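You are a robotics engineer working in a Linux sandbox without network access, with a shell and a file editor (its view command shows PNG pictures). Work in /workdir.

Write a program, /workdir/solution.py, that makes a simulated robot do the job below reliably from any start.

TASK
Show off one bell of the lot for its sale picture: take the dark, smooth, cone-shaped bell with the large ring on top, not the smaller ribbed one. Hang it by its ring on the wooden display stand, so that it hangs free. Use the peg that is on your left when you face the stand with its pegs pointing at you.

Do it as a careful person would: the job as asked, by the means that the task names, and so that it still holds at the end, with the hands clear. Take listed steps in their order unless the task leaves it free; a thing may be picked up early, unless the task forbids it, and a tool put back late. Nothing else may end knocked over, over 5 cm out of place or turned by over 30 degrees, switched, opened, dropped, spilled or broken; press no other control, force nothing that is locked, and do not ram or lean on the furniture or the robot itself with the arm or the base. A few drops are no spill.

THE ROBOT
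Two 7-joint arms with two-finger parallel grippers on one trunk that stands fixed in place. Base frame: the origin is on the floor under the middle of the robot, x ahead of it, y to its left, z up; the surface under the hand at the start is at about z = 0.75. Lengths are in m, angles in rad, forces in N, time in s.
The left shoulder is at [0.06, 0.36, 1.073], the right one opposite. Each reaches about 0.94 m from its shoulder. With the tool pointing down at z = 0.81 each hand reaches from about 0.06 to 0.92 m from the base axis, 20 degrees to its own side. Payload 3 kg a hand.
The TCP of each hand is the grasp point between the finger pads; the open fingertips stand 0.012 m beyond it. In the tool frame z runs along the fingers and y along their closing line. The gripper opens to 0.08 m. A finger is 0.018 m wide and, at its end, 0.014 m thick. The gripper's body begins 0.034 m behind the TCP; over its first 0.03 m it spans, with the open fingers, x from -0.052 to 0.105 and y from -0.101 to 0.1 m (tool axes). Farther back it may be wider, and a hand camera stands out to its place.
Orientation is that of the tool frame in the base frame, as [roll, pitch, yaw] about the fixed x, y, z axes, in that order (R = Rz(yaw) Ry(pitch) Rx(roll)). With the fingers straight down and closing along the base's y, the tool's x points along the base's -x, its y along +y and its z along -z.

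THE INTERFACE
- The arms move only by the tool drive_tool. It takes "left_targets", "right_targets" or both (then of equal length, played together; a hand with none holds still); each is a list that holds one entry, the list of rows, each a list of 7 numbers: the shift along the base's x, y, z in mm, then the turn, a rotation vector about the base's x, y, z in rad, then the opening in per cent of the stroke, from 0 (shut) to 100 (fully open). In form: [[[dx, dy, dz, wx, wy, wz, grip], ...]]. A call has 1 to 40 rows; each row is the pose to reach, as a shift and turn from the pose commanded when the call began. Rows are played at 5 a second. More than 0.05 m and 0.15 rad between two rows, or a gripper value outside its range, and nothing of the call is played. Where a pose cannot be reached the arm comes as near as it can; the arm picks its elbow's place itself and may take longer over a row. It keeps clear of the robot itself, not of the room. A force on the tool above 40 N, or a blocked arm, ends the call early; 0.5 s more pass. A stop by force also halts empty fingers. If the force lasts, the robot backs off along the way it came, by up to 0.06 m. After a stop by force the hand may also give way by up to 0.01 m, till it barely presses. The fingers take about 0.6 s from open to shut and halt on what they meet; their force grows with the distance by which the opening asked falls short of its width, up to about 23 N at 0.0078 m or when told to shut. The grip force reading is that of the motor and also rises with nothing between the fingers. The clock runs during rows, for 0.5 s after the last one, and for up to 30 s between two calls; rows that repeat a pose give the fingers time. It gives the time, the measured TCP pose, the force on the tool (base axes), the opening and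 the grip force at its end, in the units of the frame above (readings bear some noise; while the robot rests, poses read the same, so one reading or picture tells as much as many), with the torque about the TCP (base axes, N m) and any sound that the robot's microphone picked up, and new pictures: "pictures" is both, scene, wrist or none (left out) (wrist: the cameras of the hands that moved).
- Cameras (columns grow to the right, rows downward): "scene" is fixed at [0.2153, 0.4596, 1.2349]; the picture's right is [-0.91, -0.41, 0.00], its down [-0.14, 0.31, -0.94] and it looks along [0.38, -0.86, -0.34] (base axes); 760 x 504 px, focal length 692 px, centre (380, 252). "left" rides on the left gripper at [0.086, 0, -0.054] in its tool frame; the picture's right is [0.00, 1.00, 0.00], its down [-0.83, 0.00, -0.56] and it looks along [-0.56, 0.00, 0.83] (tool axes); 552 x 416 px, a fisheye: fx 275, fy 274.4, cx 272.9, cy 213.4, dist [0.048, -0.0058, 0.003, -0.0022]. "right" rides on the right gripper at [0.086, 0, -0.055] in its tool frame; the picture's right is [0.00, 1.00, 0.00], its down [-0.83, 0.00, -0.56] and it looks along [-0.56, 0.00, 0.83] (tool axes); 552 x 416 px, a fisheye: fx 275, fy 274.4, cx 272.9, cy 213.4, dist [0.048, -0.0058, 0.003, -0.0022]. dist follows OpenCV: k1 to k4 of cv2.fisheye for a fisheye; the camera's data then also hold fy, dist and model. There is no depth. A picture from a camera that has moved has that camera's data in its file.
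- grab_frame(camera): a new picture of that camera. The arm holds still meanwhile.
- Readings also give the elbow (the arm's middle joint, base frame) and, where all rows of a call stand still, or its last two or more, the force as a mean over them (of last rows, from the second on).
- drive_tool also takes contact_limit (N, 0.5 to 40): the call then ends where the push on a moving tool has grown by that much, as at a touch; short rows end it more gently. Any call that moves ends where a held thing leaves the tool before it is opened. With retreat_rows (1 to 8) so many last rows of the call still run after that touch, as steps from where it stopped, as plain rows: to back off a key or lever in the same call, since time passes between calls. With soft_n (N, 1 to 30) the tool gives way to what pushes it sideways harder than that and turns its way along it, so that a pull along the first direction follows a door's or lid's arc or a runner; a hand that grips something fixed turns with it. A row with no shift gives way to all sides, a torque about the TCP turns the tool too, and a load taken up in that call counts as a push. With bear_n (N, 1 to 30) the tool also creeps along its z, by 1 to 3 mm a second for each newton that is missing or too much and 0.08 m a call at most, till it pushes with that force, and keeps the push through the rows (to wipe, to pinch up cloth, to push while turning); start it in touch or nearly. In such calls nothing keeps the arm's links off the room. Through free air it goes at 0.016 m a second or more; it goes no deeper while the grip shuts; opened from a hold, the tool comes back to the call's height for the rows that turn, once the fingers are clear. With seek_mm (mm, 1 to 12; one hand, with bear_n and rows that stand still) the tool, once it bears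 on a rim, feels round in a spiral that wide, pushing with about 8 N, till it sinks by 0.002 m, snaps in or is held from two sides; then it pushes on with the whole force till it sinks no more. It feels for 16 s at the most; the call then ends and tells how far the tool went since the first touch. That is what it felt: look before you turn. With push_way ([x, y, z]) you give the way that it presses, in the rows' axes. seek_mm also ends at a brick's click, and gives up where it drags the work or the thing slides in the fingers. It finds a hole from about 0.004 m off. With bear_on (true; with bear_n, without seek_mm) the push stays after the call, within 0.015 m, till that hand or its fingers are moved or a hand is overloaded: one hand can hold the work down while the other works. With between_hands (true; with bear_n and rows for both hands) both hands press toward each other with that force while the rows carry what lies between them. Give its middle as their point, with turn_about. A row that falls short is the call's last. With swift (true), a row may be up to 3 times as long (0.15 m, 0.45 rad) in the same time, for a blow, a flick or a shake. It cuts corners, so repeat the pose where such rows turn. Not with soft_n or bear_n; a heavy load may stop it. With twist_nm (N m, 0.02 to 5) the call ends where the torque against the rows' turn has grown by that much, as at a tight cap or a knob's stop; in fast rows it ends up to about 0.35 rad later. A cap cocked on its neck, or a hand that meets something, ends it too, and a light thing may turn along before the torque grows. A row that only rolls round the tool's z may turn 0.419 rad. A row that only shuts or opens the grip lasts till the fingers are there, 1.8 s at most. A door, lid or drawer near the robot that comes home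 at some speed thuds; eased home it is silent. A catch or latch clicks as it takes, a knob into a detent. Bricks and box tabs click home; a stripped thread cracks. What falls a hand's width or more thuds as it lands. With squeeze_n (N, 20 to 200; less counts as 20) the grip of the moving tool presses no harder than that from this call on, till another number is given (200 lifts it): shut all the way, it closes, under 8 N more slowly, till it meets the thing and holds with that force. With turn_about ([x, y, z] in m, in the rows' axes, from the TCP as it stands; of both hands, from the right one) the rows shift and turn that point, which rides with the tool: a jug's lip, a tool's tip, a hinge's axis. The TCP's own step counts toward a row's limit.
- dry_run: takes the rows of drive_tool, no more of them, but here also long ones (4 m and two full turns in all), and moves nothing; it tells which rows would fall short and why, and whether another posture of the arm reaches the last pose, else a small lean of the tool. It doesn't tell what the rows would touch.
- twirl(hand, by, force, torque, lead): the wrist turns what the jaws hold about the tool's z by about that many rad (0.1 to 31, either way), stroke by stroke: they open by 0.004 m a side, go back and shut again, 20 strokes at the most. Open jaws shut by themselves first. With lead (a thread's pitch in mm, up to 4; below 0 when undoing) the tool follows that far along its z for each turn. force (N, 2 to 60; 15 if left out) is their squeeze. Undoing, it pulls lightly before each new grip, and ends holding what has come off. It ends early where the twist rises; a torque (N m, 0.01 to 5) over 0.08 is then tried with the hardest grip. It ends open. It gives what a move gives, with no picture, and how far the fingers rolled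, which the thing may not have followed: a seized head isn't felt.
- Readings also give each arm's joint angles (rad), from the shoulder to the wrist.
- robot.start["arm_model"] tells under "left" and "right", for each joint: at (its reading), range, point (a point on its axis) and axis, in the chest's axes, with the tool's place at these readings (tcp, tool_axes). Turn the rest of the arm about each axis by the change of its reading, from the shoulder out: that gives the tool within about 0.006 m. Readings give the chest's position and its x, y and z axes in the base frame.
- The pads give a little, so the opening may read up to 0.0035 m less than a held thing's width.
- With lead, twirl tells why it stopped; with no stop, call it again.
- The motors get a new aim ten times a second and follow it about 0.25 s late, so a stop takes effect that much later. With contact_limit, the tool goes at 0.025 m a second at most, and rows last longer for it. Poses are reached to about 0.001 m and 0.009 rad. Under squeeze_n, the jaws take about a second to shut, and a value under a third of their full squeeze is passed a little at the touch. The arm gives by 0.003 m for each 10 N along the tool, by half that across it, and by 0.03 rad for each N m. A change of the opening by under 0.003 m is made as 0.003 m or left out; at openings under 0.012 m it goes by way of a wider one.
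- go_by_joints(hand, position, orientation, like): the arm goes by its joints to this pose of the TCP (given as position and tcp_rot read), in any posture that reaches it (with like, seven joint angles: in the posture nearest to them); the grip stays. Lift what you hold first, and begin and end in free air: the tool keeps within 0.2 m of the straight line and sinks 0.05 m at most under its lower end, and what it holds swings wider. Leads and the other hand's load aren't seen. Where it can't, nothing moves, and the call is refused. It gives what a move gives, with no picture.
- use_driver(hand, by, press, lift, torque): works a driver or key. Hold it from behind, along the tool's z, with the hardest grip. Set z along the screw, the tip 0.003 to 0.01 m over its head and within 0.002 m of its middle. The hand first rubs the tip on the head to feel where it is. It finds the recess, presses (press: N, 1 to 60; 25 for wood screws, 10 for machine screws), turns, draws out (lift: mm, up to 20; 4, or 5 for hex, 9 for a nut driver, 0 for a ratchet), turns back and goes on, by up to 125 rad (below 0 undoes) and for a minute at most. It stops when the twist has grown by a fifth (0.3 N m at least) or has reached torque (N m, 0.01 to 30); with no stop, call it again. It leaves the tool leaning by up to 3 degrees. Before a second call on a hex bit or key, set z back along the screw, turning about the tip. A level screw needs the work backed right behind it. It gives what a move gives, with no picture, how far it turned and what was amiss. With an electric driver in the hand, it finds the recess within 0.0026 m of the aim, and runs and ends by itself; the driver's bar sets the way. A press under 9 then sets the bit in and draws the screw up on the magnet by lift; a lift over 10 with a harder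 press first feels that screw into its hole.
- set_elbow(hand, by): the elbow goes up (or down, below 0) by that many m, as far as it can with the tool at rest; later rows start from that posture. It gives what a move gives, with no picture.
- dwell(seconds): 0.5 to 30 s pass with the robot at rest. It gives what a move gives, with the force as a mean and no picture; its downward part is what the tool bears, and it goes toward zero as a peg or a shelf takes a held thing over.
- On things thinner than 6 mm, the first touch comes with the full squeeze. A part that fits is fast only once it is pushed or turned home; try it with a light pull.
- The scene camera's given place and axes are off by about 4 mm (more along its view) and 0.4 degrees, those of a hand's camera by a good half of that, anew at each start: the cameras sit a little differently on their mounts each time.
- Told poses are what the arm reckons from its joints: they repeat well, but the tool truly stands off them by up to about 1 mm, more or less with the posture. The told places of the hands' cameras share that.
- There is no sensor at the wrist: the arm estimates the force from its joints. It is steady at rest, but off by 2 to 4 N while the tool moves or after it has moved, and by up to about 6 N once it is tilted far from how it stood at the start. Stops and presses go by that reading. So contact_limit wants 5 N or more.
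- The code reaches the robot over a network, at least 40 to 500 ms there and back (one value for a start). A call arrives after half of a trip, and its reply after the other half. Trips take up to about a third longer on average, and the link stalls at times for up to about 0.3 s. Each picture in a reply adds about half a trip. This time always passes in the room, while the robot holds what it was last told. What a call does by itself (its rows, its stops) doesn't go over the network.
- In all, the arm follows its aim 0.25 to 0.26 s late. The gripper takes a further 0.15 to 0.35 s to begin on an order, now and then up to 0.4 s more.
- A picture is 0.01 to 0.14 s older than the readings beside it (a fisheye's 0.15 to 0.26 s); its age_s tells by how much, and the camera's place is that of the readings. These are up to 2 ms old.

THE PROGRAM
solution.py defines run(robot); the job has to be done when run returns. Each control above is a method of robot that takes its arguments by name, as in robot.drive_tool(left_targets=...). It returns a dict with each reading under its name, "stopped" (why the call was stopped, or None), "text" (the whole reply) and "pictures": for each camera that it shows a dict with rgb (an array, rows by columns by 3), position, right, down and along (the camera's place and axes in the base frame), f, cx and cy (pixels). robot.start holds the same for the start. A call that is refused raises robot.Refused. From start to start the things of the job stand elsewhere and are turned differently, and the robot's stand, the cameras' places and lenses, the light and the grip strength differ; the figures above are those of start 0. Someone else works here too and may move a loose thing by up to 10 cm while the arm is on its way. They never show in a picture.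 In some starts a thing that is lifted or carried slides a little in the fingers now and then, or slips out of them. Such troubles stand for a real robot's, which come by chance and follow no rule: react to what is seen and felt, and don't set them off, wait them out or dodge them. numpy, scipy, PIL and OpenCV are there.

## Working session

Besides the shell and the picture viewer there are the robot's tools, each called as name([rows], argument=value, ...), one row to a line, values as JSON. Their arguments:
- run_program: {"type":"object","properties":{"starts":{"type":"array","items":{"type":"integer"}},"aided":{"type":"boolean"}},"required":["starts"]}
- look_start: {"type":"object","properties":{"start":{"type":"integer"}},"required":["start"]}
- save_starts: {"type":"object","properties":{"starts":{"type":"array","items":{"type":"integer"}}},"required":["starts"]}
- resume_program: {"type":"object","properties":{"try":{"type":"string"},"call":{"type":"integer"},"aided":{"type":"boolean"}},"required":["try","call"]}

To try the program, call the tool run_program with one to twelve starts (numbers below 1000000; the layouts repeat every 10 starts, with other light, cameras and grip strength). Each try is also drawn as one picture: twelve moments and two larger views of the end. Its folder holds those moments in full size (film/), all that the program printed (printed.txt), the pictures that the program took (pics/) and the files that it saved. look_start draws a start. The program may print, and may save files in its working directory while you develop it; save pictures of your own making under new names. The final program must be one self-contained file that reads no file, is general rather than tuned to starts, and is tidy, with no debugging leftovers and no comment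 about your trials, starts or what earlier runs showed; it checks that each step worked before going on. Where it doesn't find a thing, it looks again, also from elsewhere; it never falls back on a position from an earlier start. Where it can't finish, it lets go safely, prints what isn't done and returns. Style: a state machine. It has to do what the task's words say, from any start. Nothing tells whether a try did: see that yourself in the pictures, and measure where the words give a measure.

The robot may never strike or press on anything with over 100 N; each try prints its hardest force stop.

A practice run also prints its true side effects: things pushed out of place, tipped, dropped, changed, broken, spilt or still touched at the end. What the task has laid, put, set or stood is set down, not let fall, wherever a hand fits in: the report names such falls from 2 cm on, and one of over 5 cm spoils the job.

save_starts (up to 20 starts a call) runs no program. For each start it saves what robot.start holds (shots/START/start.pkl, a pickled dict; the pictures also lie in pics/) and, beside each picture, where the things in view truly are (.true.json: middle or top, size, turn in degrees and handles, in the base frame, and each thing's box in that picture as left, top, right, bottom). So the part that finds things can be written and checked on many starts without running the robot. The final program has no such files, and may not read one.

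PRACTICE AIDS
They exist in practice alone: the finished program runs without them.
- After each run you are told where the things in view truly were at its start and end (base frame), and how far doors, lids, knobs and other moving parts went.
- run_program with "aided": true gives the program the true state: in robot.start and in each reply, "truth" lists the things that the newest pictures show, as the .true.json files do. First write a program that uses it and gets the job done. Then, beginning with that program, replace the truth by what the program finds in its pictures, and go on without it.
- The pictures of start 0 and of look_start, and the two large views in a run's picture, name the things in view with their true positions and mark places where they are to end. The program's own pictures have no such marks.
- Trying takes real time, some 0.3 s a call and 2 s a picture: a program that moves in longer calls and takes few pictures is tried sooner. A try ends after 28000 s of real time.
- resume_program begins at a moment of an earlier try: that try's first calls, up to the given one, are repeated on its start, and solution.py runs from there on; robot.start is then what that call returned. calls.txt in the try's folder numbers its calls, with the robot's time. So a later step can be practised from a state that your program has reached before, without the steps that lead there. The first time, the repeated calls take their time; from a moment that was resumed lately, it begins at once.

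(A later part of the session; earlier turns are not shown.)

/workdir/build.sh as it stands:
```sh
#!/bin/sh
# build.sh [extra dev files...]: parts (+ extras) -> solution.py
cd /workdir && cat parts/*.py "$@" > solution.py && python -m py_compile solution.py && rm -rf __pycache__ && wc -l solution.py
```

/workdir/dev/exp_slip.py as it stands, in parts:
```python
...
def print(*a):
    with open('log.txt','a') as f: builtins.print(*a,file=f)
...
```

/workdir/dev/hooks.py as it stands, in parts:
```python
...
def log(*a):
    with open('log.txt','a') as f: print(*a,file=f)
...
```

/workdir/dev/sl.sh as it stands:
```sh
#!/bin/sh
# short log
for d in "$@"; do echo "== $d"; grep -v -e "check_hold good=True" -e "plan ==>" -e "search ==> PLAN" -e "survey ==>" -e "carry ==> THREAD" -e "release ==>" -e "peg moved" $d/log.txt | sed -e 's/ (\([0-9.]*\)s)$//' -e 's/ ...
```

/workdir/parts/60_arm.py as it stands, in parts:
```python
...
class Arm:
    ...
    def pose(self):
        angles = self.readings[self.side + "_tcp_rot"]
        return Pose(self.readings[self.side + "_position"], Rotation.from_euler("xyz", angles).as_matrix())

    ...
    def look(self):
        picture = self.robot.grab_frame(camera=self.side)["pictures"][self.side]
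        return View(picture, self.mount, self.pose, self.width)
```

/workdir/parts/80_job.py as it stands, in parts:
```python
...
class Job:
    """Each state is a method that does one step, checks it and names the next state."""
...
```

```bash
cd /workdir && cat parts/70_plan.py
```

```text
# ---------------------------------------------------------------- planning

class Grip(Enum):
    """Ways to take the bell: the opening beforehand, and the least and most width when held."""

    RING_EDGES = 0.036, 0.0105, 0.017     # leaves the hole free
    RING_FACES = 0.026, LEAST_HELD_WIDTH, 0.017
    RIM = 0.046, 0.018, 0.034

    def __init__(self, opening, least, most):
        self.opening, self.least, self.most = opening, least, most


class Goal(Enum):
    """What a grasp is for: the peg, or a clear spot from which a better grasp can be had."""

    HANG, STAND, LIE = auto(), auto(), auto()


Move = namedtuple("Move", "cost tool entry")    # to the pose tool, by way of the pose entry
Grasp = namedtuple("Grasp", "cost arm grip move goal")

PEG_FRONT = -0.036    # depths of the ring along the peg, from its tip
PEG_SEAT = 0.024
CARRY_STEP = 0.035    # from row to row
CARRY_MARGIN = 0.008  # above the table and all on it
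RING_PLAY = BELL.RING_RADIUS - BELL.WIRE_RADIUS - STAND.PEG_RADIUS


def box_points(boxes, spacing, faces=1):
    """Points that lie on at least so many faces of one of the boxes."""
    clouds = []
    for low, high in boxes:
        steps = [np.linspace(a, b, math.ceil((b - a) / spacing) + 1) for a, b in zip(low, high)]
        grid = np.stack(np.meshgrid(*steps), -1).reshape(-1, 3)
        clouds.append(grid[((grid == low) | (grid == high)).sum(1) >= faces])
    return np.vstack(clouds)


@functools.cache
def finger_points(width):
    return box_points(finger_boxes(width), 0.005)


BODY_POINTS = box_points(np.vstack([PALM_BOXES, FITTING_BOXES]), 0.012)
BODY_EDGES = box_points(np.vstack([PALM_BOXES, FITTING_BOXES]), 0.017, faces=2)


def hand_points(width, held=None):
    """Points on the whole hand, and on the bell that it holds."""
    bell = [] if held is None else [held.apply(BELL.points[::23])]
    return np.vstack([BODY_POINTS, finger_points(width)[::3]] + bell)


def square_cost(value, scale):
    return (value / scale) ** 2


def lean_of(tool):
    return math.degrees(angle_between(tool.R[:, 2], -Z))


def is_upright(bell):
    return bell.R[2, 2] > math.cos(math.radians(40))


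def pinch(point, closing, down, pitch, roll, beyond, aside=0.0):
    """The tool pose whose fingertips reach by beyond past point; pitch and roll are in degrees."""
    R = np.array([np.cross(closing, down), closing, down]).T
    R = R @ turn(math.radians(roll) * X) @ turn(math.radians(pitch) * Y)
    return Pose(point + R @ [aside, 0, beyond - FINGERTIP], R)


def ring_pinches(bell):
    """(cost, grip, tool pose) for a standing bell. A rolled finger must stay short of the cone."""
    ring, down = bell.apply(BELL.RING_MIDDLE), -bell.R[:, 2]
    edge_on = [(0, 0.014), (0, 0.009), (12, 0.013), (-12, 0.013), (22, 0.009), (-22, 0.009), (30, 0.007), (-30, 0.007)]
    face_on = [(0, 0.008), (12, 0.007), (-12, 0.007)]
    turns = [(Grip.RING_EDGES, a, square_cost(a, 16), edge_on) for a in (0, -8, 8, -16, 16)]
    turns += [(Grip.RING_FACES, 90 + a, square_cost(a, 70), face_on) for a in range(-60, 61, 15)]
    for (grip, yaw, cost, rolls), flip, pitch in itertools.product(turns, (1, -1), range(-30, 51, 5)):
        closing = flip * bell.R @ turn(math.radians(yaw) * Z) @ Y
        for roll, beyond in rolls:
            extra = square_cost(pitch, 50) + square_cost(roll, 40) + 60 * (0.014 - beyond)
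            yield cost + extra, grip, pinch(ring, closing, down, pitch, roll, beyond)


def leaning_frames(bearing):
    """Tool axes with the fingers leaning far over, most of them along the bearing."""
    ways = bearing + np.radians([0, -15, 15, -30, 30, -50, 50, -80, 80, -130, 130, 180])
    yaws = bearing + np.radians(range(0, 360, 15))
    return [tool_axes(yaw, -lean * turn(way * Z) @ Y)
            for way, lean, yaw in itertools.product(ways, np.radians(range(26, 57, 6)), yaws)]


def tip_pinches(bell, bearing, frames, depths):
    """(cost, grip, tool pose) for a standing bell that only the outer corners of the pads get at.

    The depths are those of the ring's middle within the pads. More depth is
    needed where the ring is met edge-on, or where one finger is lower than the other.
    """
    ring, outward = bell.apply(BELL.RING_MIDDLE), turn(bearing * Z) @ X
    for R in frames:
        edge_on, roll = 1 - (R[:, 1] @ bell.R[:, 0]) ** 2, R[2, 1]
        cost = square_cost(roll, 0.5) + square_cost(angle_between(R[:, 2], -Z), 1.0) + 0.6 * edge_on
        enough = 0.0045 + 0.002 * edge_on ** 2 + 0.01 * roll ** 2
        for depth in depths:
            corner = [math.copysign(FINGER_HALF_WIDTH - depth, R[:, 0] @ outward), 0, FINGERTIP - depth]
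            yield cost + square_cost(max(0, enough - depth), 0.003), Grip.RING_FACES, Pose(ring - R @ corner, R)


def rim_pinch(bell, flip, skew, pitch, beyond, aside):
    """A level pinch across the rim of a lying bell; the more askew, the more it takes of the cone."""
    closing = flip * turn(math.radians(skew) * Z) @ unit(np.cross(Z, bell.R[:, 2]))
    point = bell.apply(BELL.RIM_MIDDLE + abs(skew) / 10000 * Z)
    return pinch(point, closing, -Z, pitch, 0, beyond, aside)


def rim_pinches(bell, skews):
    """(cost, grip, tool pose) for a lying bell."""
    holds = [(0.0115, 0.0), (0.009, 0.0), (0.007, 0.0), (0.007, 0.003), (0.007, -0.003), (0.005, 0.0)]
    for flip, skew, pitch, (beyond, aside) in itertools.product((1, -1), skews, range(-27, 55, 3), holds):
        cost = square_cost(skew, 45) + square_cost(pitch, 120) + square_cost(0.0115 - beyond, 0.008) + 30 * abs(aside)
        yield cost, Grip.RIM, rim_pinch(bell, flip, skew, pitch, beyond, aside)


def face_on(held):
    """How a held bell sits once the fingers have turned its ring flat against them."""
    hole = held.R[:, 0] * math.copysign(1, held.R[1, 0])
    return held.turned(unit(np.cross(hole, Y)) * angle_between(hole, Y), held.apply(BELL.RING_MIDDLE))


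def at_peg(stand, axes, held, depth):
    """The tool pose with these axes that puts the held bell's ring at that depth on the peg."""
    return Pose(stand.apply(STAND.peg_point(depth)) - axes @ held.apply(BELL.RING_MIDDLE), axes)


def cheapest(options, complete):
    """The cheapest of what complete makes of the options; it only adds to their costs, or gives None."""
    best = None
    for option in sorted(options, key=lambda option: option[0]):
        if option[0] >= (best.cost if best else np.inf):
            break
        result = complete(*option)
        if result and (not best or result.cost < best.cost):
            best = result
    return best


def resample(corners, lengths, count):
    """So many evenly spaced points on each of the polylines, whose sides have these lengths."""
    ends = np.cumsum(lengths, axis=1)[:, None]
    passed = ramp(np.linspace(0, 1, count)[:, None] * ends[..., -1:], ends - lengths[:, None], ends + 1e-9)
    return corners[:, :1] + passed @ np.diff(corners, axis=1)


def breed(middle, spread, cost, rounds=36, brood=110):
    """Seek arrays about middle for which cost is low, by varying the best ever less. Gives the best of some rounds."""
    chance = np.random.default_rng(0)
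    best, costs, winners = middle[None], cost(middle[None]), []
    for scale in np.geomspace(1.0, 0.08, rounds):
        change = chance.normal(size=(brood, *middle.shape)) * (chance.random((brood, *middle.shape)) < 0.4)
        young = best[chance.integers(len(best), size=brood)] + scale * spread * change
        best, costs = np.vstack([best, young]), np.r_[costs, cost(young)]
        order = np.argsort(costs)[:brood // 8]
        best, costs = best[order], costs[order]
        winners.append(best[0])
    return winners[:rounds // 3:-4]


class Planner:
    """Chooses grasps, poses and routes that keep the hand and the arm clear of all else."""

    DETOUR_COST = 2.0     # of having to set the bell down and take it again
    LEAST_LINK_GAP = 0.007

    def __init__(self, arms, table):
        self.arms, self.table = arms, table

    def stand_gap(self, points):
        points = self.table.stand.local(points)
        gaps, near = np.ones(points.shape[:-1]), np.hypot(points[..., 0], points[..., 1]) < 0.17
        gaps[near] = distance_to_boxes(points[near], STAND.SOLIDS)
        return gaps.min(-1)

    def crowding(self, tool, width):
        """A cost for how near the hand comes to things; infinite where it would run into one."""
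        body, fingers = tool.apply(BODY_POINTS), tool.apply(finger_points(width))
        if self.table.above(body, 0).min() < 0 or body[:, 2].min() < TABLE_Z + 0.004:
            return np.inf
        brushing = np.mean(self.table.above(fingers, 0) < 0)
        if brushing > 0.2 or fingers[:, 2].min() < TABLE_Z + 0.0015:
            return np.inf
        body_gap = self.stand_gap(body)
        if body_gap < 0.005 or self.stand_gap(fingers) < 0.0015:
            return np.inf
        near = sum(ramp(self.table.above(body, aside).min(), 0.012, 0) for aside in (0.008, 0.012, 0.016))
        grazing = ramp(self.table.above(body, 0.004).min(), 0.005, -0.003)
        return 25 * brushing + 0.2 * near + 2.5 * grazing + square_cost(max(0, 0.016 - body_gap), 0.01)

    def link_gap(self, arm, joints):
        """How near the arm's links come to anything in each of these postures."""
        balls = arm.links(joints.reshape(-1, 7))
        below = np.minimum(self.table.above(balls, arm.LINK_RADIUS) + 0.01, balls[..., 2] - TABLE_Z).min(1)
        return np.minimum(self.stand_gap(balls), below).reshape(joints.shape[:-1]) - arm.LINK_RADIUS

    def reachable(self, arm, options):
        """The options that are of finite cost, and whose tool pose the arm reaches with its links clear."""
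        options = [option for option in options if option[0] < np.inf]
        if not options:
            return []
        joints, reached = arm.solve([option[-1] for option in options])
        return list(itertools.compress(options, reached & (self.link_gap(arm, joints) > self.LEAST_LINK_GAP)))

    def passage(self, arm, corners, width):
        """The cost of the tightest place as the hand goes from corner to corner, and from the last one up."""
        corners = corners + [corners[-1].shifted(max(0, FREE_Z - corners[-1].p[2]) * Z)]
        path = corners[:1] + polyline(corners, 0.02)
        cost = max(self.crowding(pose, width) for pose in path)
        if cost == np.inf:
            return cost
        joints, reached = arm.solve(path)
        gap = self.link_gap(arm, joints).min()
        return cost + ramp(gap, 0.025, 0.005) if reached.all() and gap > self.LEAST_LINK_GAP else np.inf

    def way_in(self, arm, cost, tool, width):
        """A Move down to tool with the fingers at width, or None; cost covers the pose itself."""
        closing, back, best = tool.R[:, 1], -tool.R[:, 2], None
        for way in (0.07 * unit(Z - closing[2] * closing), 0.07 * back, 0.15 * back):
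            extra = self.passage(arm, [tool, tool.shifted(way)], width) - self.crowding(tool, width)
            if cost + extra < (best.cost if best else np.inf):
                best = Move(cost + extra, tool, tool.shifted(way))
            if extra < 0.1:
                break
        return best

    def grasp(self, bell, shunned):
        """The best Grasp of the bell by either arm, or None; it keeps off the shunned tool poses."""
        if not is_upright(bell):
            righting = [(cost + self.resting(tool.inverse() @ bell, grip, Goal.STAND)[0], grip, tool)
                        for cost, grip, tool in rim_pinches(bell, [0]) if tool.R[:, 2] @ bell.R[:, 2] < 0.05]
            return self.best_of(bell, shunned, righting, Goal.STAND, rim_pinches(bell, range(-42, 43, 14)), Goal.LIE)
        pinches = list(ring_pinches(bell))
        in_sight = [(cost, grip, tool) for cost, grip, tool in pinches
                    if grip is Grip.RING_EDGES and tool.R[:, 0] @ bell.R[:, 2] < 0.52]
        best = self.best_of(bell, shunned, in_sight, Goal.HANG, pinches, Goal.STAND)
        if best is None or best.cost > 4.5:
            best = min(filter(None, (best, self.tip_grasp(bell, shunned))), key=lambda grasp: grasp.cost, default=None)
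        return best

    def tip_grasp(self, bell, shunned):
        """The best Grasp with the tips of a strongly leaning hand, sought in ever finer steps; or None."""
        bearing = min(self.arms, key=lambda arm: arm.span(bell.p)).bearing(bell.p)
        frames, depths = leaning_frames(bearing), (0.006, 0.003, 0.0, -0.002, -0.004)
        for step in (0.06, 0.04, 0.02, 0):
            best = self.best_of(bell, shunned, [], Goal.HANG, tip_pinches(bell, bearing, frames, depths), Goal.STAND)
            if best is None:
                break
            frames = turn(step * np.array(list(itertools.product(range(-2, 3), repeat=3)))) @ best.move.tool.R
            depths = np.arange(0.007, -0.0045, -0.001)
        return best

    def best_of(self, bell, shunned, direct, direct_goal, detours, detour_goal):
        """The best Grasp by one of the pinches that lead straight on, or by one of those that need a detour."""
        ways = {direct_goal: direct, detour_goal: [(cost + self.DETOUR_COST, *rest) for cost, *rest in detours]}
        options = []
        for goal, pinches in ways.items():
            for cost, grip, tool in pinches:
                failures = sum(np.abs(tool.p - other.p).max() < 0.015 and np.abs(tool.R - other.R).max() < 0.2
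                               for other in shunned)
                options.append((cost + failures + self.crowding(tool, grip.opening), grip, goal, tool))
        sequels = {}

        def complete(cost, arm, grip, goal, tool):
            move, held = self.way_in(arm, cost, tool, grip.opening), tool.inverse() @ bell
            held = face_on(held) if grip is Grip.RING_FACES else held
            key = arm, goal, tuple(np.round(held.R[:, 2], 2))
            if move and key not in sequels:
                sequels[key] = self.hang(arm, held) if goal is Goal.HANG else self.set_down(arm, held, grip, tool, goal)
            if not (move and sequels[key]):
                return None
            roll = np.ptp(arm.solve([tool, sequels[key].tool])[0][:, 6])
            return Grasp(move.cost + (goal is Goal.HANG) * (sequels[key].cost + 0.1 * roll), arm, grip, move, goal)

        return cheapest([(cost + arm.effort(bell.p), arm, *rest)
                         for arm in self.arms for cost, *rest in self.reachable(arm, options)], complete)

    def hang(self, arm, held):
        """A Move that threads the held bell onto the peg and can be left upward, or None."""
        stand, options = self.table.stand, []
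        for side, tilt, swing, roll in itertools.product((1, -1), (0, -12, 12, -24, 24), (0, -15, 15), (0, -12, 12)):
            bell = stand.R @ turn(np.radians([tilt, roll, swing])) @ turn(side * math.pi / 2 * Z)
            tool = at_peg(stand, bell @ held.R.T, held, PEG_SEAT)
            camera_behind = tool.R[:, 0] @ stand.R[:, 1] > 0
            cost = square_cost(tilt, 35) + square_cost(swing, 15) + square_cost(roll, 25) + 0.5 * camera_behind
            cost += square_cost(lean_of(tool), 90) + self.crowding(tool.shifted(-0.003 * Z), Grip.RING_EDGES.opening)
            options.append((cost, tool))

        def complete(cost, tool):
            front = at_peg(stand, tool.R, held, PEG_FRONT)
            cost += max(self.passage(arm, [tool], Grip.RING_EDGES.opening), self.passage(arm, [tool, front], 0.014))
            return Move(cost, tool, front) if cost < np.inf else None

        return cheapest(self.reachable(arm, options), complete)

    @staticmethod
    def resting(held, grip, goal):
        """A cost, and the tool pose that sets the held bell down at the origin as the goal asks.

        Where the hand is in the way of standing it up fully, the bell is let go
        leaning a little, and rights itself.
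        """
        if goal is Goal.STAND:
            hinge, aim = unit(np.cross(held.R.T @ -Z, Z)), 0
            frames = [turn(tilt * hinge) @ held.R.T for tilt in np.radians(np.arange(0, 39, 2))]
        else:
            aim = BELL.LYING_TILT
            frames = [tool_axes(0, pitch * Y) for pitch in np.radians(np.arange(-30, 61, 3))]
        best = np.inf, None
        for R in frames:
            bell = Pose(R=R) @ held
            bell_low = bell.p[2] + (BELL.points @ bell.R[2]).min()
            low = min(bell_low - 0.0005, (finger_points(grip.opening) @ R[2]).min() - 0.002,
                      (BODY_POINTS @ R[2]).min() - 0.0045)
            cost = square_cost(angle_between(bell.R[:, 2], Z) - aim, 0.8) + square_cost(bell_low - low, 0.006)
            if bell_low - low < 0.005 and cost < best[0]:
                best = cost, Pose([-bell.p[0], -bell.p[1], -low], R)
        return best

    def clear_spots(self, arm, near):
        """Roomy places in easy reach with nothing tall on the way to them, with their costs; the best first."""
        spots, room = self.table.grid[::8, ::8].reshape(-1, 3), self.table.room[::8, ::8].ravel()
        room = np.minimum(room, distance_to_boxes(self.table.stand.local(spots), STAND.BOXES) - 0.06)
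        peg = self.table.stand.apply(STAND.PEG_TIP)
        hanger = min(self.arms, key=lambda other: other.span(peg))
        cost = 0.5 * np.linalg.norm(spots - near, axis=1) + ramp(room, 0.13, 0.03)
        cost += self.table.at(self.table.covered, spots)
        ways = np.linspace(near, spots, 24)[4:] * [1, 1, 0] + TABLE_Z * Z
        cost += 0.5 * ramp(-self.table.above(ways, 0.08, everything=True).min(0), 0.05, 0.15)
        for user in (arm, hanger):
            cost += 10 * np.maximum(0, np.abs(user.span(spots) - 0.55) - 0.14)
        order = [k for k in np.argsort(cost) if room[k] > 0.04]
        return [(cost[k], spots[k]) for k in order[:12]]

    def set_down(self, arm, held, grip, tool, goal):
        """A Move from tool that leaves the held bell standing or lying on a clear spot, or None."""
        rest = self.resting(held, grip, goal)[1]
        if rest is None:
            return None
        unturned = yaw_and_lean(tool.R)[0] - yaw_and_lean(rest.R)[0]
        options = []
        for cost, spot in self.clear_spots(arm, tool.p):
            for spin in np.radians(np.arange(-150, 181, 30)):
                pose = Pose(spot, turn((unturned + spin) * Z)) @ rest
                options.append((cost + 0.05 * abs(spin) + self.crowding(pose, grip.opening), pose))

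        def complete(cost, pose):
            useful = goal is Goal.STAND or self.can_be_righted(pose @ held)
            return self.way_in(arm, cost, pose, grip.opening) if useful else None

        return cheapest(self.reachable(arm, options), complete)

    def can_be_righted(self, bell):
        """Whether a hand can get at a lying bell from the side of its mouth."""
        tools = rim_pinch(bell, 1, 0, 45, 0.007, 0), rim_pinch(bell, -1, 0, -24, 0.007, 0)
        return any(self.passage(arm, [tool], Grip.RIM.opening) < 0.5 for arm in self.arms for tool in tools)

    def clear_height(self, tool, points, margin, aside):
        """The least height of the tool at which the points clear all within aside of them by the margin."""
        return tool.p[2] + margin - self.table.above(tool.apply(points), aside, everything=True).min()

    def hover_height(self, arm, tool):
        """The least height at which the hand and the arm can stay over a place."""
        height = self.clear_height(tool, hand_points(arm.opening), 0.025, 0.02)
        for height in np.arange(max(height, tool.p[2]), FREE_Z, 0.02):
            if self.link_gap(arm, arm.solve([Pose([*tool.p[:2], height], tool.R)])[0]).min() > 0.02:
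                return height
        return FREE_Z

    def under_stand(self, tool, points):
        """Whether the bar or a peg is in the way of rising straight up."""
        return min(self.stand_gap(tool.apply(points) + rise * Z) for rise in np.arange(0.005, 0.2, 0.005)) < 0.003

    def can_follow(self, arm, path, gap=LEAST_LINK_GAP):
        """Whether the arm, from the posture that it has, keeps its links clear along the path."""
        places, frames = places_and_frames(path)
        joints, strain = arm.predict(places[None], frames[None], 12, 0.01)
        least = min(gap, self.link_gap(arm, arm.joints) - 0.002)
        return strain[0] == 0 and self.link_gap(arm, joints).min() > least

    @staticmethod
    def plain_tracks(start, goal, spin):
        """Ways from start to goal: straight, or bent in the middle."""
        direct = line(start, goal, 0.02, spin)
        yield [start] + direct
        for aside, angle in itertools.product((0.08, 0.18), np.radians(np.arange(0, 360, 45))):
            via = direct[(len(direct) - 1) // 2].shifted(aside * turn(angle * Z) @ X)
            yield [start] + line(start, via, 0.02, spin / 2) + line(via, goal, 0.02, spin / 2)

    def fall_harm(self, arm, places, heights, tilts):
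        """How bad it would be if the bell fell from these heights, with its axis so far off the vertical.

        It is worse near things, near the table's edge and at the end of the arm's reach.
        """
        room, inland = self.table.at(self.table.room, places), self.table.at(self.table.inland, places)
        bounce = ramp(heights, 0.005, 0.06) * (0.3 + ramp(room / (0.03 + heights), 1, 0))
        harm = 0.12 + bounce + 0.2 * ramp(tilts, 0.1, 0.9) ** 2
        return harm * (1 + 3 * ramp(arm.span(places), 0.7, 0.85)) + 3 * ramp(inland / (0.05 + heights), 1, 0)

    def low_tracks(self, arm, goal, held, spin):
        """Ways on which a fall of the held bell would do least harm, found by breeding their corners.

        A corner holds the tool's place, its yaw and its lean.
        """
        start = arm.pose
        bell = held.apply(BELL.points[::47])
        rig = np.float32(np.vstack([bell, box_points(finger_boxes(arm.opening), 0.03), BODY_EDGES]))

        def harm(corners):
            rows = np.linalg.norm(np.diff(corners, axis=1) / np.repeat([CARRY_STEP, TURN_STEP], 3), axis=2)
            track = resample(corners, rows, 61)
            places, frames = track[..., :3], tool_axes(track[..., 3], track[..., [4, 5, 5]] * [1, 1, 0])
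            points = np.float32(places[:, :, None]) + rig @ np.float32(frames).swapaxes(2, 3)
            clear = np.hstack([self.table.above(points[:, :3], 0.004, everything=True).min(2),
                               self.table.above(points[:, 3:], 0.012, everything=True).min(2)])
            lift = np.maximum(0, CARRY_MARGIN - clear)
            lift[:, [0, -1]] = 0
            places[..., 2] += lift
            rows = np.hypot(rows.sum(1, keepdims=True) / 60, np.diff(lift) / CARRY_STEP)
            harms = self.fall_harm(arm, points[:, :, 0], lift + points[:, :, :len(bell), 2].min(2) - TABLE_Z,
                                   np.arccos(np.clip(frames[..., 2, :] @ held.R[:, 2], -1, 1)))
            joints, strain = arm.predict(places[:, 3::3], frames[:, 3::3], 2, 0.08)
            strain += 10 * np.maximum(0, 0.02 - self.link_gap(arm, joints)).sum(1)
            return (rows * (harms[:, 1:] + harms[:, :-1]) / 2).sum(1) + 20 * strain

        (yaw, lean), last_lean = yaw_and_lean(start.R), yaw_and_lean(goal.R)[1]
        straight = np.linspace(np.r_[start.p, yaw, lean[:2]], np.r_[goal.p, yaw + spin, last_lean[:2]], 7)
        straight[1:-1, 2] = start.p[2]
        freedom = [0, 0.5, 0.8, 1, 1, 0.7, 0]
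        spread = np.outer(freedom, [0.1, 0.1, 0.02, 0.8, 0.25, 0.25])
        bend = np.outer(freedom, np.r_[0.2 * unit(np.cross(goal.p - start.p, Z)), 0, 0, 0])
        for side in (0, 1, -1):
            for corners in breed(straight + side * bend, spread, harm):
                poses = [Pose(corner[:3], tool_axes(corner[3], [*corner[4:], 0])) for corner in corners]
                yield [start] + [pose for a, b, angle in zip(poses, poses[1:], np.diff(corners[:, 3]))
                                 for pose in line(a, b, 0.012, angle)]

    def route(self, arm, goal, held=None):
        """Poses that take the hand over all things to goal, or None.

        A held bell is kept low and away from other things, so that a fall does little harm.
        """
        start, carrying = arm.pose, held is not None
        points = hand_points(arm.opening, held)
        spin = wrap(yaw_and_lean(goal.R)[0] - yaw_and_lean(start.R)[0], arm.spin_to(goal))
        tracks = [*self.plain_tracks(start, goal, spin), *(self.low_tracks(arm, goal, held, spin) if carrying else ())]
        routes = []
        for track in tracks:
            margins = [(CARRY_MARGIN, min(0.004 * k, 0.008)) if carrying else (0.02, 0.016) for k in range(len(track))]
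            need = [self.clear_height(pose, points, *margin) for pose, margin in zip(track, margins)]
            need = np.maximum(ndimage.maximum_filter1d(need, 3), [pose.p[2] for pose in track])
            if need.max() > FREE_Z + 0.1:
                continue
            steps = np.arange(len(track))
            heights = (need - 0.025 * np.abs(steps - steps[:, None])).max(1)
            for extra in (0, 0.03, 0.08):
                path = [start] + [Pose([*pose.p[:2], z + extra], pose.R) for pose, z in zip(track, heights)] + [goal]
                routes.append((self.route_cost(arm, path, held) + 30 * extra, path))
        for _, path in sorted(routes, key=lambda route: route[0]):
            path = respaced(path, CARRY_STEP if carrying else 0.04)
            if self.can_follow(arm, path):
                return path
        return None

    def route_cost(self, arm, path, held):
        rows = rows_between(path, CARRY_STEP)
        if held is None:
            return 0.03 * rows.sum()
        bells = np.array([(pose @ held).apply(BELL.points[::23]) for pose in path])
        tilts = np.array([angle_between(pose.R @ held.R[:, 2], Z) for pose in path])
        harms = self.fall_harm(arm, bells.mean(1), np.maximum(0, bells[..., 2].min(1) - TABLE_Z), tilts)
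        return rows @ (harms[1:] + harms[:-1]) / 2
```

```bash
cd /workdir && cat dev/trace.py
```

```text
# ===== dev trace =====
def _d(p): return '%s tilt %.0f'%(np.round(p.p*1000,1),math.degrees(angle_between(p.R[:,2],Z)))
def _tr():
    t=REC.truth.get('ring top bell'); return '' if not t else 'TRUE %s y%.0f t%s'%(t['centre'],t['yaw'],t.get('tilt'))
def _wrap(cls,name,after):
    f=getattr(cls,name) if isinstance(cls,type) else cls[name]
    def w(*a,**k):
        t0=_time.process_time()
        try: r=f(*a,**k)
        except Exception as e:
            log('[%d] %s raised %s: %s'%(REC.n,name,type(e).__name__,e)); raise
        m=after(r,*a,**k)
        if m: log('[%d] %s %s (%.1fs)'%(REC.n,name,m,_time.process_time()-t0))
        return r
    if isinstance(cls,type): setattr(cls,name,w)
    else: cls[name]=w
for _n in 'survey search plan take carry thread release verify set_down recover'.split():
    _wrap(Job,_n,lambda r,s: '==> %s t=%.0f %s w=%.4f %s'%(r.name,s.arm.readings['time_s'],s.arm.side,s.arm.width,_tr()))
_wrap(Job,'setback',lambda r,s,t,st: t)
_wrap(Job,'finish',lambda r,s,d: 'DONE' if d else 'NOT DONE '+s.trouble)
_wrap(Job,'calibrate',lambda r,s: '%s stand %s mount %s'%(s.arm.side,_d(s.stand),np.round(s.arm.mount*1000,1)))
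_wrap(Job,'inspect',lambda r,s,sp: 'spot %s -> '%np.round(sp[:2],3)+('None' if r is None else _d(r)))
_wrap(Arm,'untwist',lambda r,s: s.side)
_wrap(globals(),'propped_bell_at',lambda r,*a: '%.2f %s'%(bell_score(r),_d(r.pose)))
def _g(r,s,bell,sh=()):
    if not r: return 'None'
    t=r.move.tool; u=-t.R[2]
    return '%s %s %s cost %.2f pick %.2f pitch %.0f roll %.0f yaw %.0f in %s'%(r.arm.side,r.grip.name,r.goal.name,r.cost,r.move.cost,np.degrees(np.arctan2(u[0],u[2])),np.degrees(np.arcsin(u[1])),np.degrees(yaw_and_lean(t.R)[0]),np.round(r.move.entry.p-t.p,2))
_wrap(Planner,'grasp',_g)
def _h(r,s):
    h=s.held; m=s.peg_miss(s.arm.pose@h)
    return 'good=%s ring %s rim %s axis %s hole %s w %.4f'%(r[1],np.round(h.apply(BELL.RING_MIDDLE)*1000,1),np.round(h.apply(BELL.RIM_MIDDLE)*1000,1),np.round(h.R[:,2],2),np.round(h.R[:,0],2),s.arm.width)+(' peg %.1f %s'%(m[0]*1000,np.round(m[1]*1000,1)) if np.linalg.norm(m[1])<.02 else '')
_wrap(Job,'check_hold',_h)
_wrap(Job,'stand_in',lambda r,s,v: 'None' if r is None else ('' if np.linalg.norm(r.apply(STAND.PEG_TIP)-s.stand.apply(STAND.PEG_TIP))<.0007 else 'peg moved %s'%np.round((r.apply(STAND.PEG_TIP)-s.stand.apply(STAND.PEG_TIP))*1000,1)))
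_wrap(Job,'hanging_bell',lambda r,s,v: '' if r is None else '%.2f %s depth %.1f miss %s'%(held_score(r),np.round(r.support,2),s.peg_miss(r.pose)[0]*1000,np.round(s.peg_miss(r.pose)[1]*1000,1)))

def _r(r,s,arm,goal,held=None):
    if held is None: return '' if r else 'None'
    if not r: return 'None (held)'
    return 'held: %d rows, bell low mm %s'%(len(r),' '.join('%.0f'%(((p@held).apply(BELL.points[::23])[:,2].min()-TABLE_Z)*1000) for p in r[::2]))
_wrap(Planner,'route',_r)
def _p(s,rows,**o):
    try: return _play(s,rows,**o)
    except Dropped:
        log('  dropped near',np.round(s.pose.p,3),'w',s.width); raise
_play=Arm.play; Arm.play=_p
```

```bash
cd /workdir && cat > dev/cut.py <<'E'

# ===== dev: stop at the first drop, after a look
def _recover(s):
    log('cut', s.arm.pose.p, s.arm.readings.get('text'))
    s.arm.look()
    raise SystemExit
Job.recover=_recover
E
./build.sh dev/hooks.py dev/trace.py dev/cut.py
```

```text
1997 solution.py
```

run_program(starts=[106], aided=true)

```text
start 106: the program ran to its end; ended at 109 s after 48 calls; force stops 0; side effects: none; picture: runs/030_start106/film.png
truly, at the start (base frame, m): ring top bell middle [0.77, 0.202, 0.774], turned -93.0 degrees; left peg of the display stand top [0.429, -0.057, 0.939], turned -43.0 degrees; small chain bell middle [0.676, -0.131, 0.756], turned to -0.2 degrees (shut 0.0, open 360.0); small chain bell clapper middle [0.663, -0.134, 0.753], turned to 0.0 degrees (shut -26.0, open 26.0); medium chain bell clapper middle [0.736, -0.155, 0.754], turned to 0.0 degrees (shut -25.0, open 25.0); medium chain bell middle [0.75, -0.153, 0.757], turned to -1.3 degrees (shut 0.0, open 360.0); brass turtle middle [0.583, 0.311, 0.757], turned -50.0 degrees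; mini cow bell clip jaw middle [0.772, -0.086, 0.793], turned to -0.0 degrees (shut 0.0, open 32.0); large chain bell middle [0.783, -0.176, 0.759], turned to 0.3 degrees (shut 0.0, open 360.0); bead chain middle [0.792, -0.227, 0.758], turned -90.0 degrees; mini cow bell clip middle [0.777, -0.085, 0.787], turned to -0.6 degrees (shut -55.0, open 55.0); mini cow bell clip jaw middle [0.754, -0.049, 0.793], turned to -0.0 degrees (shut 0.0, open 32.0); mini cow bell clip middle [0.759, -0.048, 0.787], turned to -0.6 degrees (shut -55.0, open 55.0); flower handle bell middle [0.819, -0.118, 0.804], turned -86.0 degrees; tiny string bell middle [0.613, 0.104, 0.761], turned to 0.1 degrees (shut 0.0, open 360.0); makeup brush middle [0.74, -0.37, 0.766], turned -10.0 degrees
truly, at the end (base frame, m): ring top bell middle [0.43, -0.056, 0.922], turned -47.0 degrees; left peg of the display stand top [0.429, -0.057, 0.939], turned -43.0 degrees; postal scale tare button middle [0.494, -0.535, 0.769], slid to -0.0 (shut 0.0, open 0.002); ball can lid middle [0.729, 0.535, 0.957], turned -55.0 degrees; large poly bag middle [0.563, 0.444, 0.752]; postal scale middle [0.58, -0.48, 0.759], turned -90.0 degrees; pen middle [0.515, -0.625, 0.755], turned -30.0 degrees; tennis ball middle [0.73, 0.533, 0.918], turned -90.0 degrees; brass turtle middle [0.583, 0.311, 0.757], turned -50.0 degrees
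truly, parts that move: small chain bell turns from 0 (shut) to 360 (open) degrees: -0.2 at the start, -0.2 to -0.2 on the way, -0.2 at the end; small chain bell clapper turns from -26 (shut) to 26 (open) degrees: 0 at the start, 0 to 0 on the way, 0 at the end; medium chain bell clapper turns from -25 (shut) to 25 (open) degrees: 0 at the start, 0 to 0 on the way, 0 at the end; medium chain bell turns from 0 (shut) to 360 (open) degrees: -1.3 at the start, -1.3 to -1.3 on the way, -1.3 at the end; mini cow bell clip jaw turns from 0 (shut) to 32 (open) degrees: -0 at the start, -0 to -0 on the way, -0 at the end; large chain bell turns from 0 (shut) to 360 (open) degrees: 0.3 at the start, 0.3 to 0.3 on the way, 0.3 at the end; mini cow bell clip turns from -55 (shut) to 55 (open) degrees: -0.6 at the start, -0.6 to -0.6 on the way, -0.6 at the end; mini cow bell clip jaw turns from 0 (shut) to 32 (open) degrees: -0 at the start, -0 to -0 on the way, -0 at the end
The bell hangs by its ring on the left peg.
```

```bash
cd /workdir && dev/sl.sh runs/030_start106 | grep -v 'spot .*None' | cut -c1-200; cat > solution.py <<'E'
def run(robot):
    s=robot.start
    print(s.get('text'))
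    for k in range(6):
        r=robot.grab_frame(camera='scene')
        print(r.get('time_s'),[ (t['centre']) for t in r.get('truth',[]) if t['name']=='ring top bell'])
    robot.grab_frame(camera='left')
E
```

```text
== runs/030_start106
[18] calibrate left stand [467.1 -89.8 750. ] tilt 0 mount [ 0.   2.8 -0.   8.3 -4.  -0.4]
[24] propped_bell_at 0.83 [769.9 202.4 749.9] tilt 1
[24] inspect spot [0.771 0.202] -> [770.  202.4 750. ] tilt 1
[24] grasp left RING_EDGES HANG cost 1.20 pick 0.89 pitch -0 roll 11 yaw -2 in [0.   0.01 0.07]
[36] take ==> CARRY t=73 left w=0.0139 TRUE [0.77, 0.202, 0.774] y-93 t0
[36] route held: 37 rows, bell low mm 31 61 11 8 8 8 8 8 8 8 8 8 8 8 8 8 39 105 156
[42] thread ==> RELEASE t=97 left w=0.0139 TRUE [0.431, -0.056, 0.922] y-47 t4
[47] hanging_bell 0.97 [0.97 1.   0.96] depth 26.4 miss [ 0.  -0.2 -2.3]
[47] verify ==> DONE t=105 left w=0.0357 TRUE [0.43, -0.056, 0.922] y-47 t1
[48] finish DONE
```

resume_program(try="029_start106", call=54, aided=true)

```text
start 106: the program ran to its end; ended at 130 s after 7 calls; force stops 0; side effects: ring bell on the floor; picture: runs/031_start106/film.png
truly, at the start (base frame, m): ring top bell middle [0.77, 0.202, 0.774], turned -93.0 degrees; left peg of the display stand top [0.429, -0.057, 0.939], turned -43.0 degrees; small chain bell middle [0.676, -0.131, 0.756], turned to -0.2 degrees (shut 0.0, open 360.0); small chain bell clapper middle [0.663, -0.134, 0.753], turned to 0.0 degrees (shut -26.0, open 26.0); medium chain bell clapper middle [0.736, -0.155, 0.754], turned to 0.0 degrees (shut -25.0, open 25.0); medium chain bell middle [0.75, -0.153, 0.757], turned to -1.3 degrees (shut 0.0, open 360.0); brass turtle middle [0.583, 0.311, 0.757], turned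 -50.0 degrees; mini cow bell clip jaw middle [0.772, -0.086, 0.793], turned to -0.0 degrees (shut 0.0, open 32.0); large chain bell middle [0.783, -0.176, 0.759], turned to 0.3 degrees (shut 0.0, open 360.0); bead chain middle [0.792, -0.227, 0.758], turned -90.0 degrees; mini cow bell clip middle [0.777, -0.085, 0.787], turned to -0.6 degrees (shut -55.0, open 55.0); mini cow bell clip jaw middle [0.754, -0.049, 0.793], turned to -0.0 degrees (shut 0.0, open 32.0); mini cow bell clip middle [0.759, -0.048, 0.787], turned to -0.6 degrees (shut -55.0, open 55.0); flower handle bell middle [0.819, -0.118, 0.804], turned -86.0 degrees; tiny string bell middle [0.613, 0.104, 0.761], turned to 0.1 degrees (shut 0.0, open 360.0); makeup brush middle [0.74, -0.37, 0.766], turned -10.0 degrees
truly, at the end (base frame, m): left peg of the display stand top [0.43, -0.057, 0.939], turned -43.0 degrees; display stand middle [0.467, -0.09, 0.849], turned -43.0 degrees; tiny chain bell middle [0.625, -0.033, 0.756], turned to 0.0 degrees (shut 0.0, open 360.0); small chain bell middle [0.676, -0.131, 0.756], turned to -0.2 degrees (shut 0.0, open 360.0); tiny string bell middle [0.613, 0.104, 0.761], turned to 0.1 degrees (shut 0.0, open 360.0); postal scale tare button middle [0.494, -0.535, 0.769], slid to -0.0 (shut 0.0, open 0.002); mini cow bell clip jaw middle [0.754, -0.049, 0.793], turned to -0.0 degrees (shut 0.0, open 32.0); medium chain bell clapper middle [0.736, -0.155, 0.754], turned to 0.0 degrees (shut -25.0, open 25.0); mini cow bell clip middle [0.759, -0.048, 0.787], turned to -0.6 degrees (shut -55.0, open 55.0); medium chain bell middle [0.75, -0.153, 0.757], turned to -1.3 degrees (shut 0.0, open 360.0); mini cow bell clip jaw middle [0.772, -0.086, 0.793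], turned to -0.0 degrees (shut 0.0, open 32.0); mini cow bell middle [0.757, -0.049, 0.762], turned -81.0 degrees; mini cow bell clip middle [0.777, -0.085, 0.787], turned to -0.6 degrees (shut -55.0, open 55.0); ribbed bell middle [0.755, -0.003, 0.766], turned -42.0 degrees; postal scale middle [0.58, -0.48, 0.759], turned -90.0 degrees; mini cow bell middle [0.775, -0.085, 0.762], turned -83.0 degrees
truly, parts that move: small chain bell turns from 0 (shut) to 360 (open) degrees: -0.2 at the start, -0.2 to -0.2 on the way, -0.2 at the end; small chain bell clapper turns from -26 (shut) to 26 (open) degrees: 0 at the start, 0 to 0 on the way, 0 at the end; medium chain bell clapper turns from -25 (shut) to 25 (open) degrees: 0 at the start, 0 to 0 on the way, 0 at the end; medium chain bell turns from 0 (shut) to 360 (open) degrees: -1.3 at the start, -1.3 to -1.3 on the way, -1.3 at the end; mini cow bell clip jaw turns from 0 (shut) to 32 (open) degrees: -0 at the start, -0 to -0 on the way, -0 at the end; large chain bell turns from 0 (shut) to 360 (open) degrees: 0.3 at the start, 0.3 to 0.3 on the way, 0.3 at the end; mini cow bell clip turns from -55 (shut) to 55 (open) degrees: -0.6 at the start, -0.6 to -0.6 on the way, -0.6 at the end; mini cow bell clip jaw turns from 0 (shut) to 32 (open) degrees: -0 at the start, -0 to -0 on the way, -0 at the end
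time_s: 127.8
left_position: [0.3898, -0.1015, 0.9432]
left_tcp_rot: [3.121, -0.01, -2.347]
left_force: [-1.2, 1.2, -0.9]
left_wrist_torque: [-0.11, -0.23, -0.06]
left_grip_width: 0.0077
left_grip_force: 0.1
left_joint angles: [1.265, 0.241, -0.326, 2.119, 0.126, 0.817, 1.655]
left_elbow: [0.1309, 0.224, 1.3609]
right_position: [0.3599, -0.4502, 1.1197]
right_tcp_rot: [-3.141, 0.0, -3.141]
right_force: [-0.6, 0.3, -1.7]
right_wrist_torque: [-0.07, -0.2, -0.05]
right_grip_width: 0.08
right_grip_force: 0.1
right_joint angles: [-0.087, -0.805, -0.168, 2.642, -0.126, 1.299, -0.169]
right_elbow: [-0.1121, -0.3588, 1.3509]
left joints allow a turn about the tool's z of: [5.411, -0.873]
chest position: [0.0002, 0.0001, 1.0731]
chest axes: [[1.0, 0.0, -0.0001], [0.0, 1.0, 0.0001], [0.0001, -0.0001, 1.0]]
heard: thud
stopped in row 26 (left hand): the held thing left the tool; the commanded pose is now the measured one
None [[0.259, -0.203, 0.802]]
None [[0.2, -0.272, 0.776]]
None [[0.183, -0.293, 0.71]]
None [[0.19, -0.289, 0.301]]
None [[0.203, -0.287, 0.159]]
None [[0.217, -0.282, 0.053]]
```

```bash
cd /workdir && cat > solution.py <<'E'
def run(robot):
    s=robot.start
    print({k:s[k] for k in s if k.startswith('left_') and 'joint' not in k})
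E
grep -h "take ==> CARRY" runs/02[3-7]_start*/log.txt | sed 's/.*w=\([0-9.]*\).*/\1/' | sort | uniq -c; grep -h "dropped near" runs/0[12]*_start*/log.txt | wc -l
```

```text
      1 0.0136
      3 0.0137
      4 0.0138
      7 0.0139
      2 0.0140
      1 0.0143
      1 0.0144
25
```

resume_program(try="029_start106", call=52, aided=true)

```text
start 106: the program ran to its end; ended at 113 s after 0 calls; force stops 0; side effects: ring bell is still touched; picture: runs/032_start106/film.png
truly, at the start (base frame, m): ring top bell middle [0.77, 0.202, 0.774], turned -93.0 degrees; left peg of the display stand top [0.429, -0.057, 0.939], turned -43.0 degrees; small chain bell middle [0.676, -0.131, 0.756], turned to -0.2 degrees (shut 0.0, open 360.0); small chain bell clapper middle [0.663, -0.134, 0.753], turned to 0.0 degrees (shut -26.0, open 26.0); medium chain bell clapper middle [0.736, -0.155, 0.754], turned to 0.0 degrees (shut -25.0, open 25.0); medium chain bell middle [0.75, -0.153, 0.757], turned to -1.3 degrees (shut 0.0, open 360.0); brass turtle middle [0.583, 0.311, 0.757], turned -50.0 degrees; mini cow bell clip jaw middle [0.772, -0.086, 0.793], turned to -0.0 degrees (shut 0.0, open 32.0); large chain bell middle [0.783, -0.176, 0.759], turned to 0.3 degrees (shut 0.0, open 360.0); bead chain middle [0.792, -0.227, 0.758], turned -90.0 degrees; mini cow bell clip middle [0.777, -0.085, 0.787], turned to -0.6 degrees (shut -55.0, open 55.0); mini cow bell clip jaw middle [0.754, -0.049, 0.793], turned to -0.0 degrees (shut 0.0, open 32.0); mini cow bell clip middle [0.759, -0.048, 0.787], turned to -0.6 degrees (shut -55.0, open 55.0); flower handle bell middle [0.819, -0.118, 0.804], turned -86.0 degrees; tiny string bell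 middle [0.613, 0.104, 0.761], turned to 0.1 degrees (shut 0.0, open 360.0); makeup brush middle [0.74, -0.37, 0.766], turned -10.0 degrees
truly, at the end (base frame, m): ring top bell middle [0.77, 0.276, 0.774], turned -93.0 degrees; left peg of the display stand top [0.429, -0.057, 0.939], turned -43.0 degrees; medium string bell middle [0.856, 0.208, 0.765], turned to -0.1 degrees (shut 0.0, open 360.0); small string bell clapper middle [0.727, 0.171, 0.756], turned to -5.7 degrees (shut -28.0, open 28.0); small string bell middle [0.74, 0.165, 0.764], turned to -3.0 degrees (shut 0.0, open 360.0); large string bell middle [0.923, 0.204, 0.766], turned to -0.2 degrees (shut 0.0, open 360.0); iron horse figurine middle [0.807, 0.449, 0.792], turned -78.0 degrees; iron frog figurine middle [0.698, 0.44, 0.767], turned -120.0 degrees; brass turtle middle [0.583, 0.311, 0.757], turned -50.0 degrees; bell string middle [0.979, 0.234, 0.773], turned -90.0 degrees; totem pole bell middle [0.817, 0.049, 0.802], turned -69.0 degrees; tiny string bell middle [0.613, 0.104, 0.761], turned to 0.1 degrees (shut 0.0, open 360.0); bamboo caddy middle [0.933, 0.445, 0.818], turned -80.0 degrees; bamboo lid middle [0.933, 0.445, 0.892], turned -80.0 degrees; tennis ball middle [0.73, 0.533, 0.786], turned -90.0 degrees; tennis ball can middle [0.729, 0.535, 0.854], turned -55.0 degrees
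truly, parts that move: small chain bell turns from 0 (shut) to 360 (open) degrees: -0.2 at the start, -0.2 to -0.2 on the way, -0.2 at the end; small chain bell clapper turns from -26 (shut) to 26 (open) degrees: 0 at the start, 0 to 0 on the way, 0 at the end; medium chain bell clapper turns from -25 (shut) to 25 (open) degrees: 0 at the start, 0 to 0 on the way, 0 at the end; medium chain bell turns from 0 (shut) to 360 (open) degrees: -1.3 at the start, -1.3 to -1.3 on the way, -1.3 at the end; mini cow bell clip jaw turns from 0 (shut) to 32 (open) degrees: -0 at the start, -0 to -0 on the way, -0 at the end; large chain bell turns from 0 (shut) to 360 (open) degrees: 0.3 at the start, 0.3 to 0.3 on the way, 0.3 at the end; mini cow bell clip turns from -55 (shut) to 55 (open) degrees: -0.6 at the start, -0.6 to -0.6 on the way, -0.6 at the end; mini cow bell clip jaw turns from 0 (shut) to 32 (open) degrees: -0 at the start, -0 to -0 on the way, -0 at the end
{'left_position': [0.7689, 0.277, 0.7878], 'left_tcp_rot': [3.131, -0.007, 3.081], 'left_force': [-1.7, 0.3, 0.2], 'left_mean force': [-1.78, 0.27, 0.1], 'left_wrist_torque': [-0.22, -0.24, 0.22], 'left_grip_width': 0.0139, 'left_grip_force': 19.4, 'left_elbow': [0.3521, 0.302, 1.2072]}
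```

```bash
cd /workdir && grep -H "dropped near" runs/0[12]*_start*/log.txt | sed 's/runs.//; s/.log.txt//' | cut -c1-100; cat dev/pinchlab.py | head -70; ls dev
```

```text
015_start3:  dropped near [0.757 0.206 0.838] w 0.0115
015_start6:  dropped near [0.469 0.117 0.844] w 0.0109
015_start6:  dropped near [ 0.346 -0.049  0.924] w 0.0114
015_start6:  dropped near [0.425 0.183 0.791] w 0.0239
015_start6:  dropped near [0.356 0.111 0.801] w 0.0112
015_start6:  dropped near [ 0.304 -0.001  0.8  ] w 0.012
017_start11:  dropped near [0.866 0.194 0.848] w 0.011
017_start14:  dropped near [0.886 0.158 0.846] w 0.0117
017_start3:  dropped near [0.81  0.175 0.825] w 0.0123
017_start3:  dropped near [0.807 0.147 0.853] w 0.0227
018_start3:  dropped near [0.503 0.053 0.933] w 0.0123
018_start6:  dropped near [ 0.43  -0.057  0.939] w 0.019
019_start25:  dropped near [ 0.451 -0.109  0.886] w 0.0119
019_start25:  dropped near [ 0.461 -0.23   0.773] w 0.0252
019_start29:  dropped near [0.684 0.14  0.814] w 0.0117
019_start29:  dropped near [0.638 0.166 0.795] w 0.0122
019_start33:  dropped near [0.737 0.236 0.8  ] w 0.0
025_start41:  dropped near [0.878 0.173 0.914] w 0.0124
026_start54:  dropped near [0.449 0.036 0.936] w 0.0094
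026_start63:  dropped near [0.499 0.041 0.943] w 0.0115
028_start58:  dropped near [0.416 0.186 0.801] w 0.0
028_start58:  dropped near [0.388 0.13  0.779] w 0.0254
028_start58:  dropped near [0.335 0.018 0.802] w 0.0
028_start58:  dropped near [0.342 0.026 0.8  ] w 0.0112
028_start58:  dropped near [0.334 0.043 0.8  ] w 0.0116


# ===== dev: corner pinch experiment =====
def _true(s):
    t=REC.truth['ring top bell']; return Pose([*t['centre'][:2],0.75],turn(np.radians(t['yaw']+90)*Z)),(t.get('tilt') or 0)
def _tidy(s):
    """normal machinery till the bell stands on a clear spot"""
    st=State.SEARCH
    for _ in range(30):
        try:
            if st is State.SEARCH: st=s.search()
            elif st is State.PLAN: st=s.plan()
            elif st is State.GRASP: st=s.take()
            elif st is State.RECOVER: st=s.recover()
            elif st in(State.CARRY,State.SET_DOWN):
                s.grasp=s.grasp._replace(goal=Goal.LIE if s.grasp.goal is Goal.LIE else Goal.STAND); st=s.set_down(); s.arm.look()
                if _true(s)[1]<5: return True
            else: return False
        except (Blocked,Dropped): st=State.RECOVER
    return False
def _lab(s):
    rng=np.random.default_rng(int(1e4*abs(s.arm.pose.p[0]+s.arm.pose.p[1])))
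    Planner.low_tracks=lambda *a: iter(())
    s.survey()
    if not _tidy(s): return
    s.look_round(_true(s)[0].p,0.95,(1.2,-1.2)); s.remap(_true(s)[0])
    for n in range(34):
        s.setbacks=0; s.shunned=[]; arm=s.arm; bell,tilt=_true(s)
        if tilt>5 or s.planner.table.at(s.planner.table.inland,bell.p)<0.06:
            s.fresh=[]; s.bell=bell
            if not _tidy(s): return
            arm=s.arm; bell,tilt=_true(s); s.look_round(bell.p,0.95,(1.2,-1.2)); s.remap(bell)
        depth=rng.choice([0,0.001,0.002,0.003,0.004,0.005]); want_roll=rng.choice([0,20,40]); want_twist=rng.choice([15,45,65,85]); move=None
        for _ in range(4000):
            way=rng.uniform(0,2*np.pi); lean=np.radians(rng.uniform(38,52)); R=tool_axes(rng.uniform(0,2*np.pi),-lean*turn(way*Z)@Y)
            roll=np.degrees(np.arcsin(abs(R[2,1]))); twist=np.degrees(np.arccos(abs(R[:,1]@bell.R[:,0])))
            if abs(roll-want_roll)>7 or abs(twist-max(want_twist,want_roll+5))>7: continue
            for c,grip,tool in tip_pinches(bell,way,[R],[depth]):
                c+=s.planner.crowding(tool,grip.opening)
                if s.planner.reachable(arm,[(c,tool)]): move=s.planner.way_in(arm,c,tool,grip.opening)
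            if move: break
        if not move: continue
        s.bell=bell; s.grasp=Grasp(0,arm,Grip.RING_FACES,move,Goal.STAND); res='?'; h=move.tool.inverse()@bell
        plane=np.degrees(np.arccos(abs(unit(R[:,1]*[1,1,0])@bell.R[:,0])))
        try:
            st=s.take()
            if st is State.SET_DOWN:
                res='dropped'; w=arm.width; a=arm.pose.shifted(0.008*Z); b=a.shifted(0.1*turn(arm.bearing(a.p)*Z)@X*(1 if arm.span(a.p)<.55 else -1)*.6)
                arm.follow(polyline([arm.pose,a,b,a],0.035)); res='held w%.1f'%(w*1000); s.set_down()
            else: res='nohold '+s.trouble[:30]
        except (Blocked,Dropped) as e:
            res+=' '+str(e)[:45]; s.recover()
        arm.move(arm.pose.shifted(0.03*Z)); s.look_round(s.bell.p,0.9,(0,)); after,t2=_true(s)
        with open('lab.txt','a') as f: print('depth %.0f roll %2.0f twist %2.0f level-twist %2.0f lean %.0f : %s | moved %.0f tilt %.0f'%(depth*1000,roll,twist,plane,np.degrees(lean),res,1000*np.linalg.norm(after.p-bell.p),t2),file=f)
Job.run=_lab
base.py
cam.py
cut.py
exp_elbow.py
exp_flip.py
exp_grip.py
exp_hang.py
exp_reach.py
exp_slip.py
exp_survey.py
hooks.py
mc.py
mc2.py
mc4.py
mkmap.py
mkresume.py
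mont.py
moved.py
moves.py
pinchlab.py
resume.py
sl.sh
sub.py
summ.py
trace.py
util.py
```

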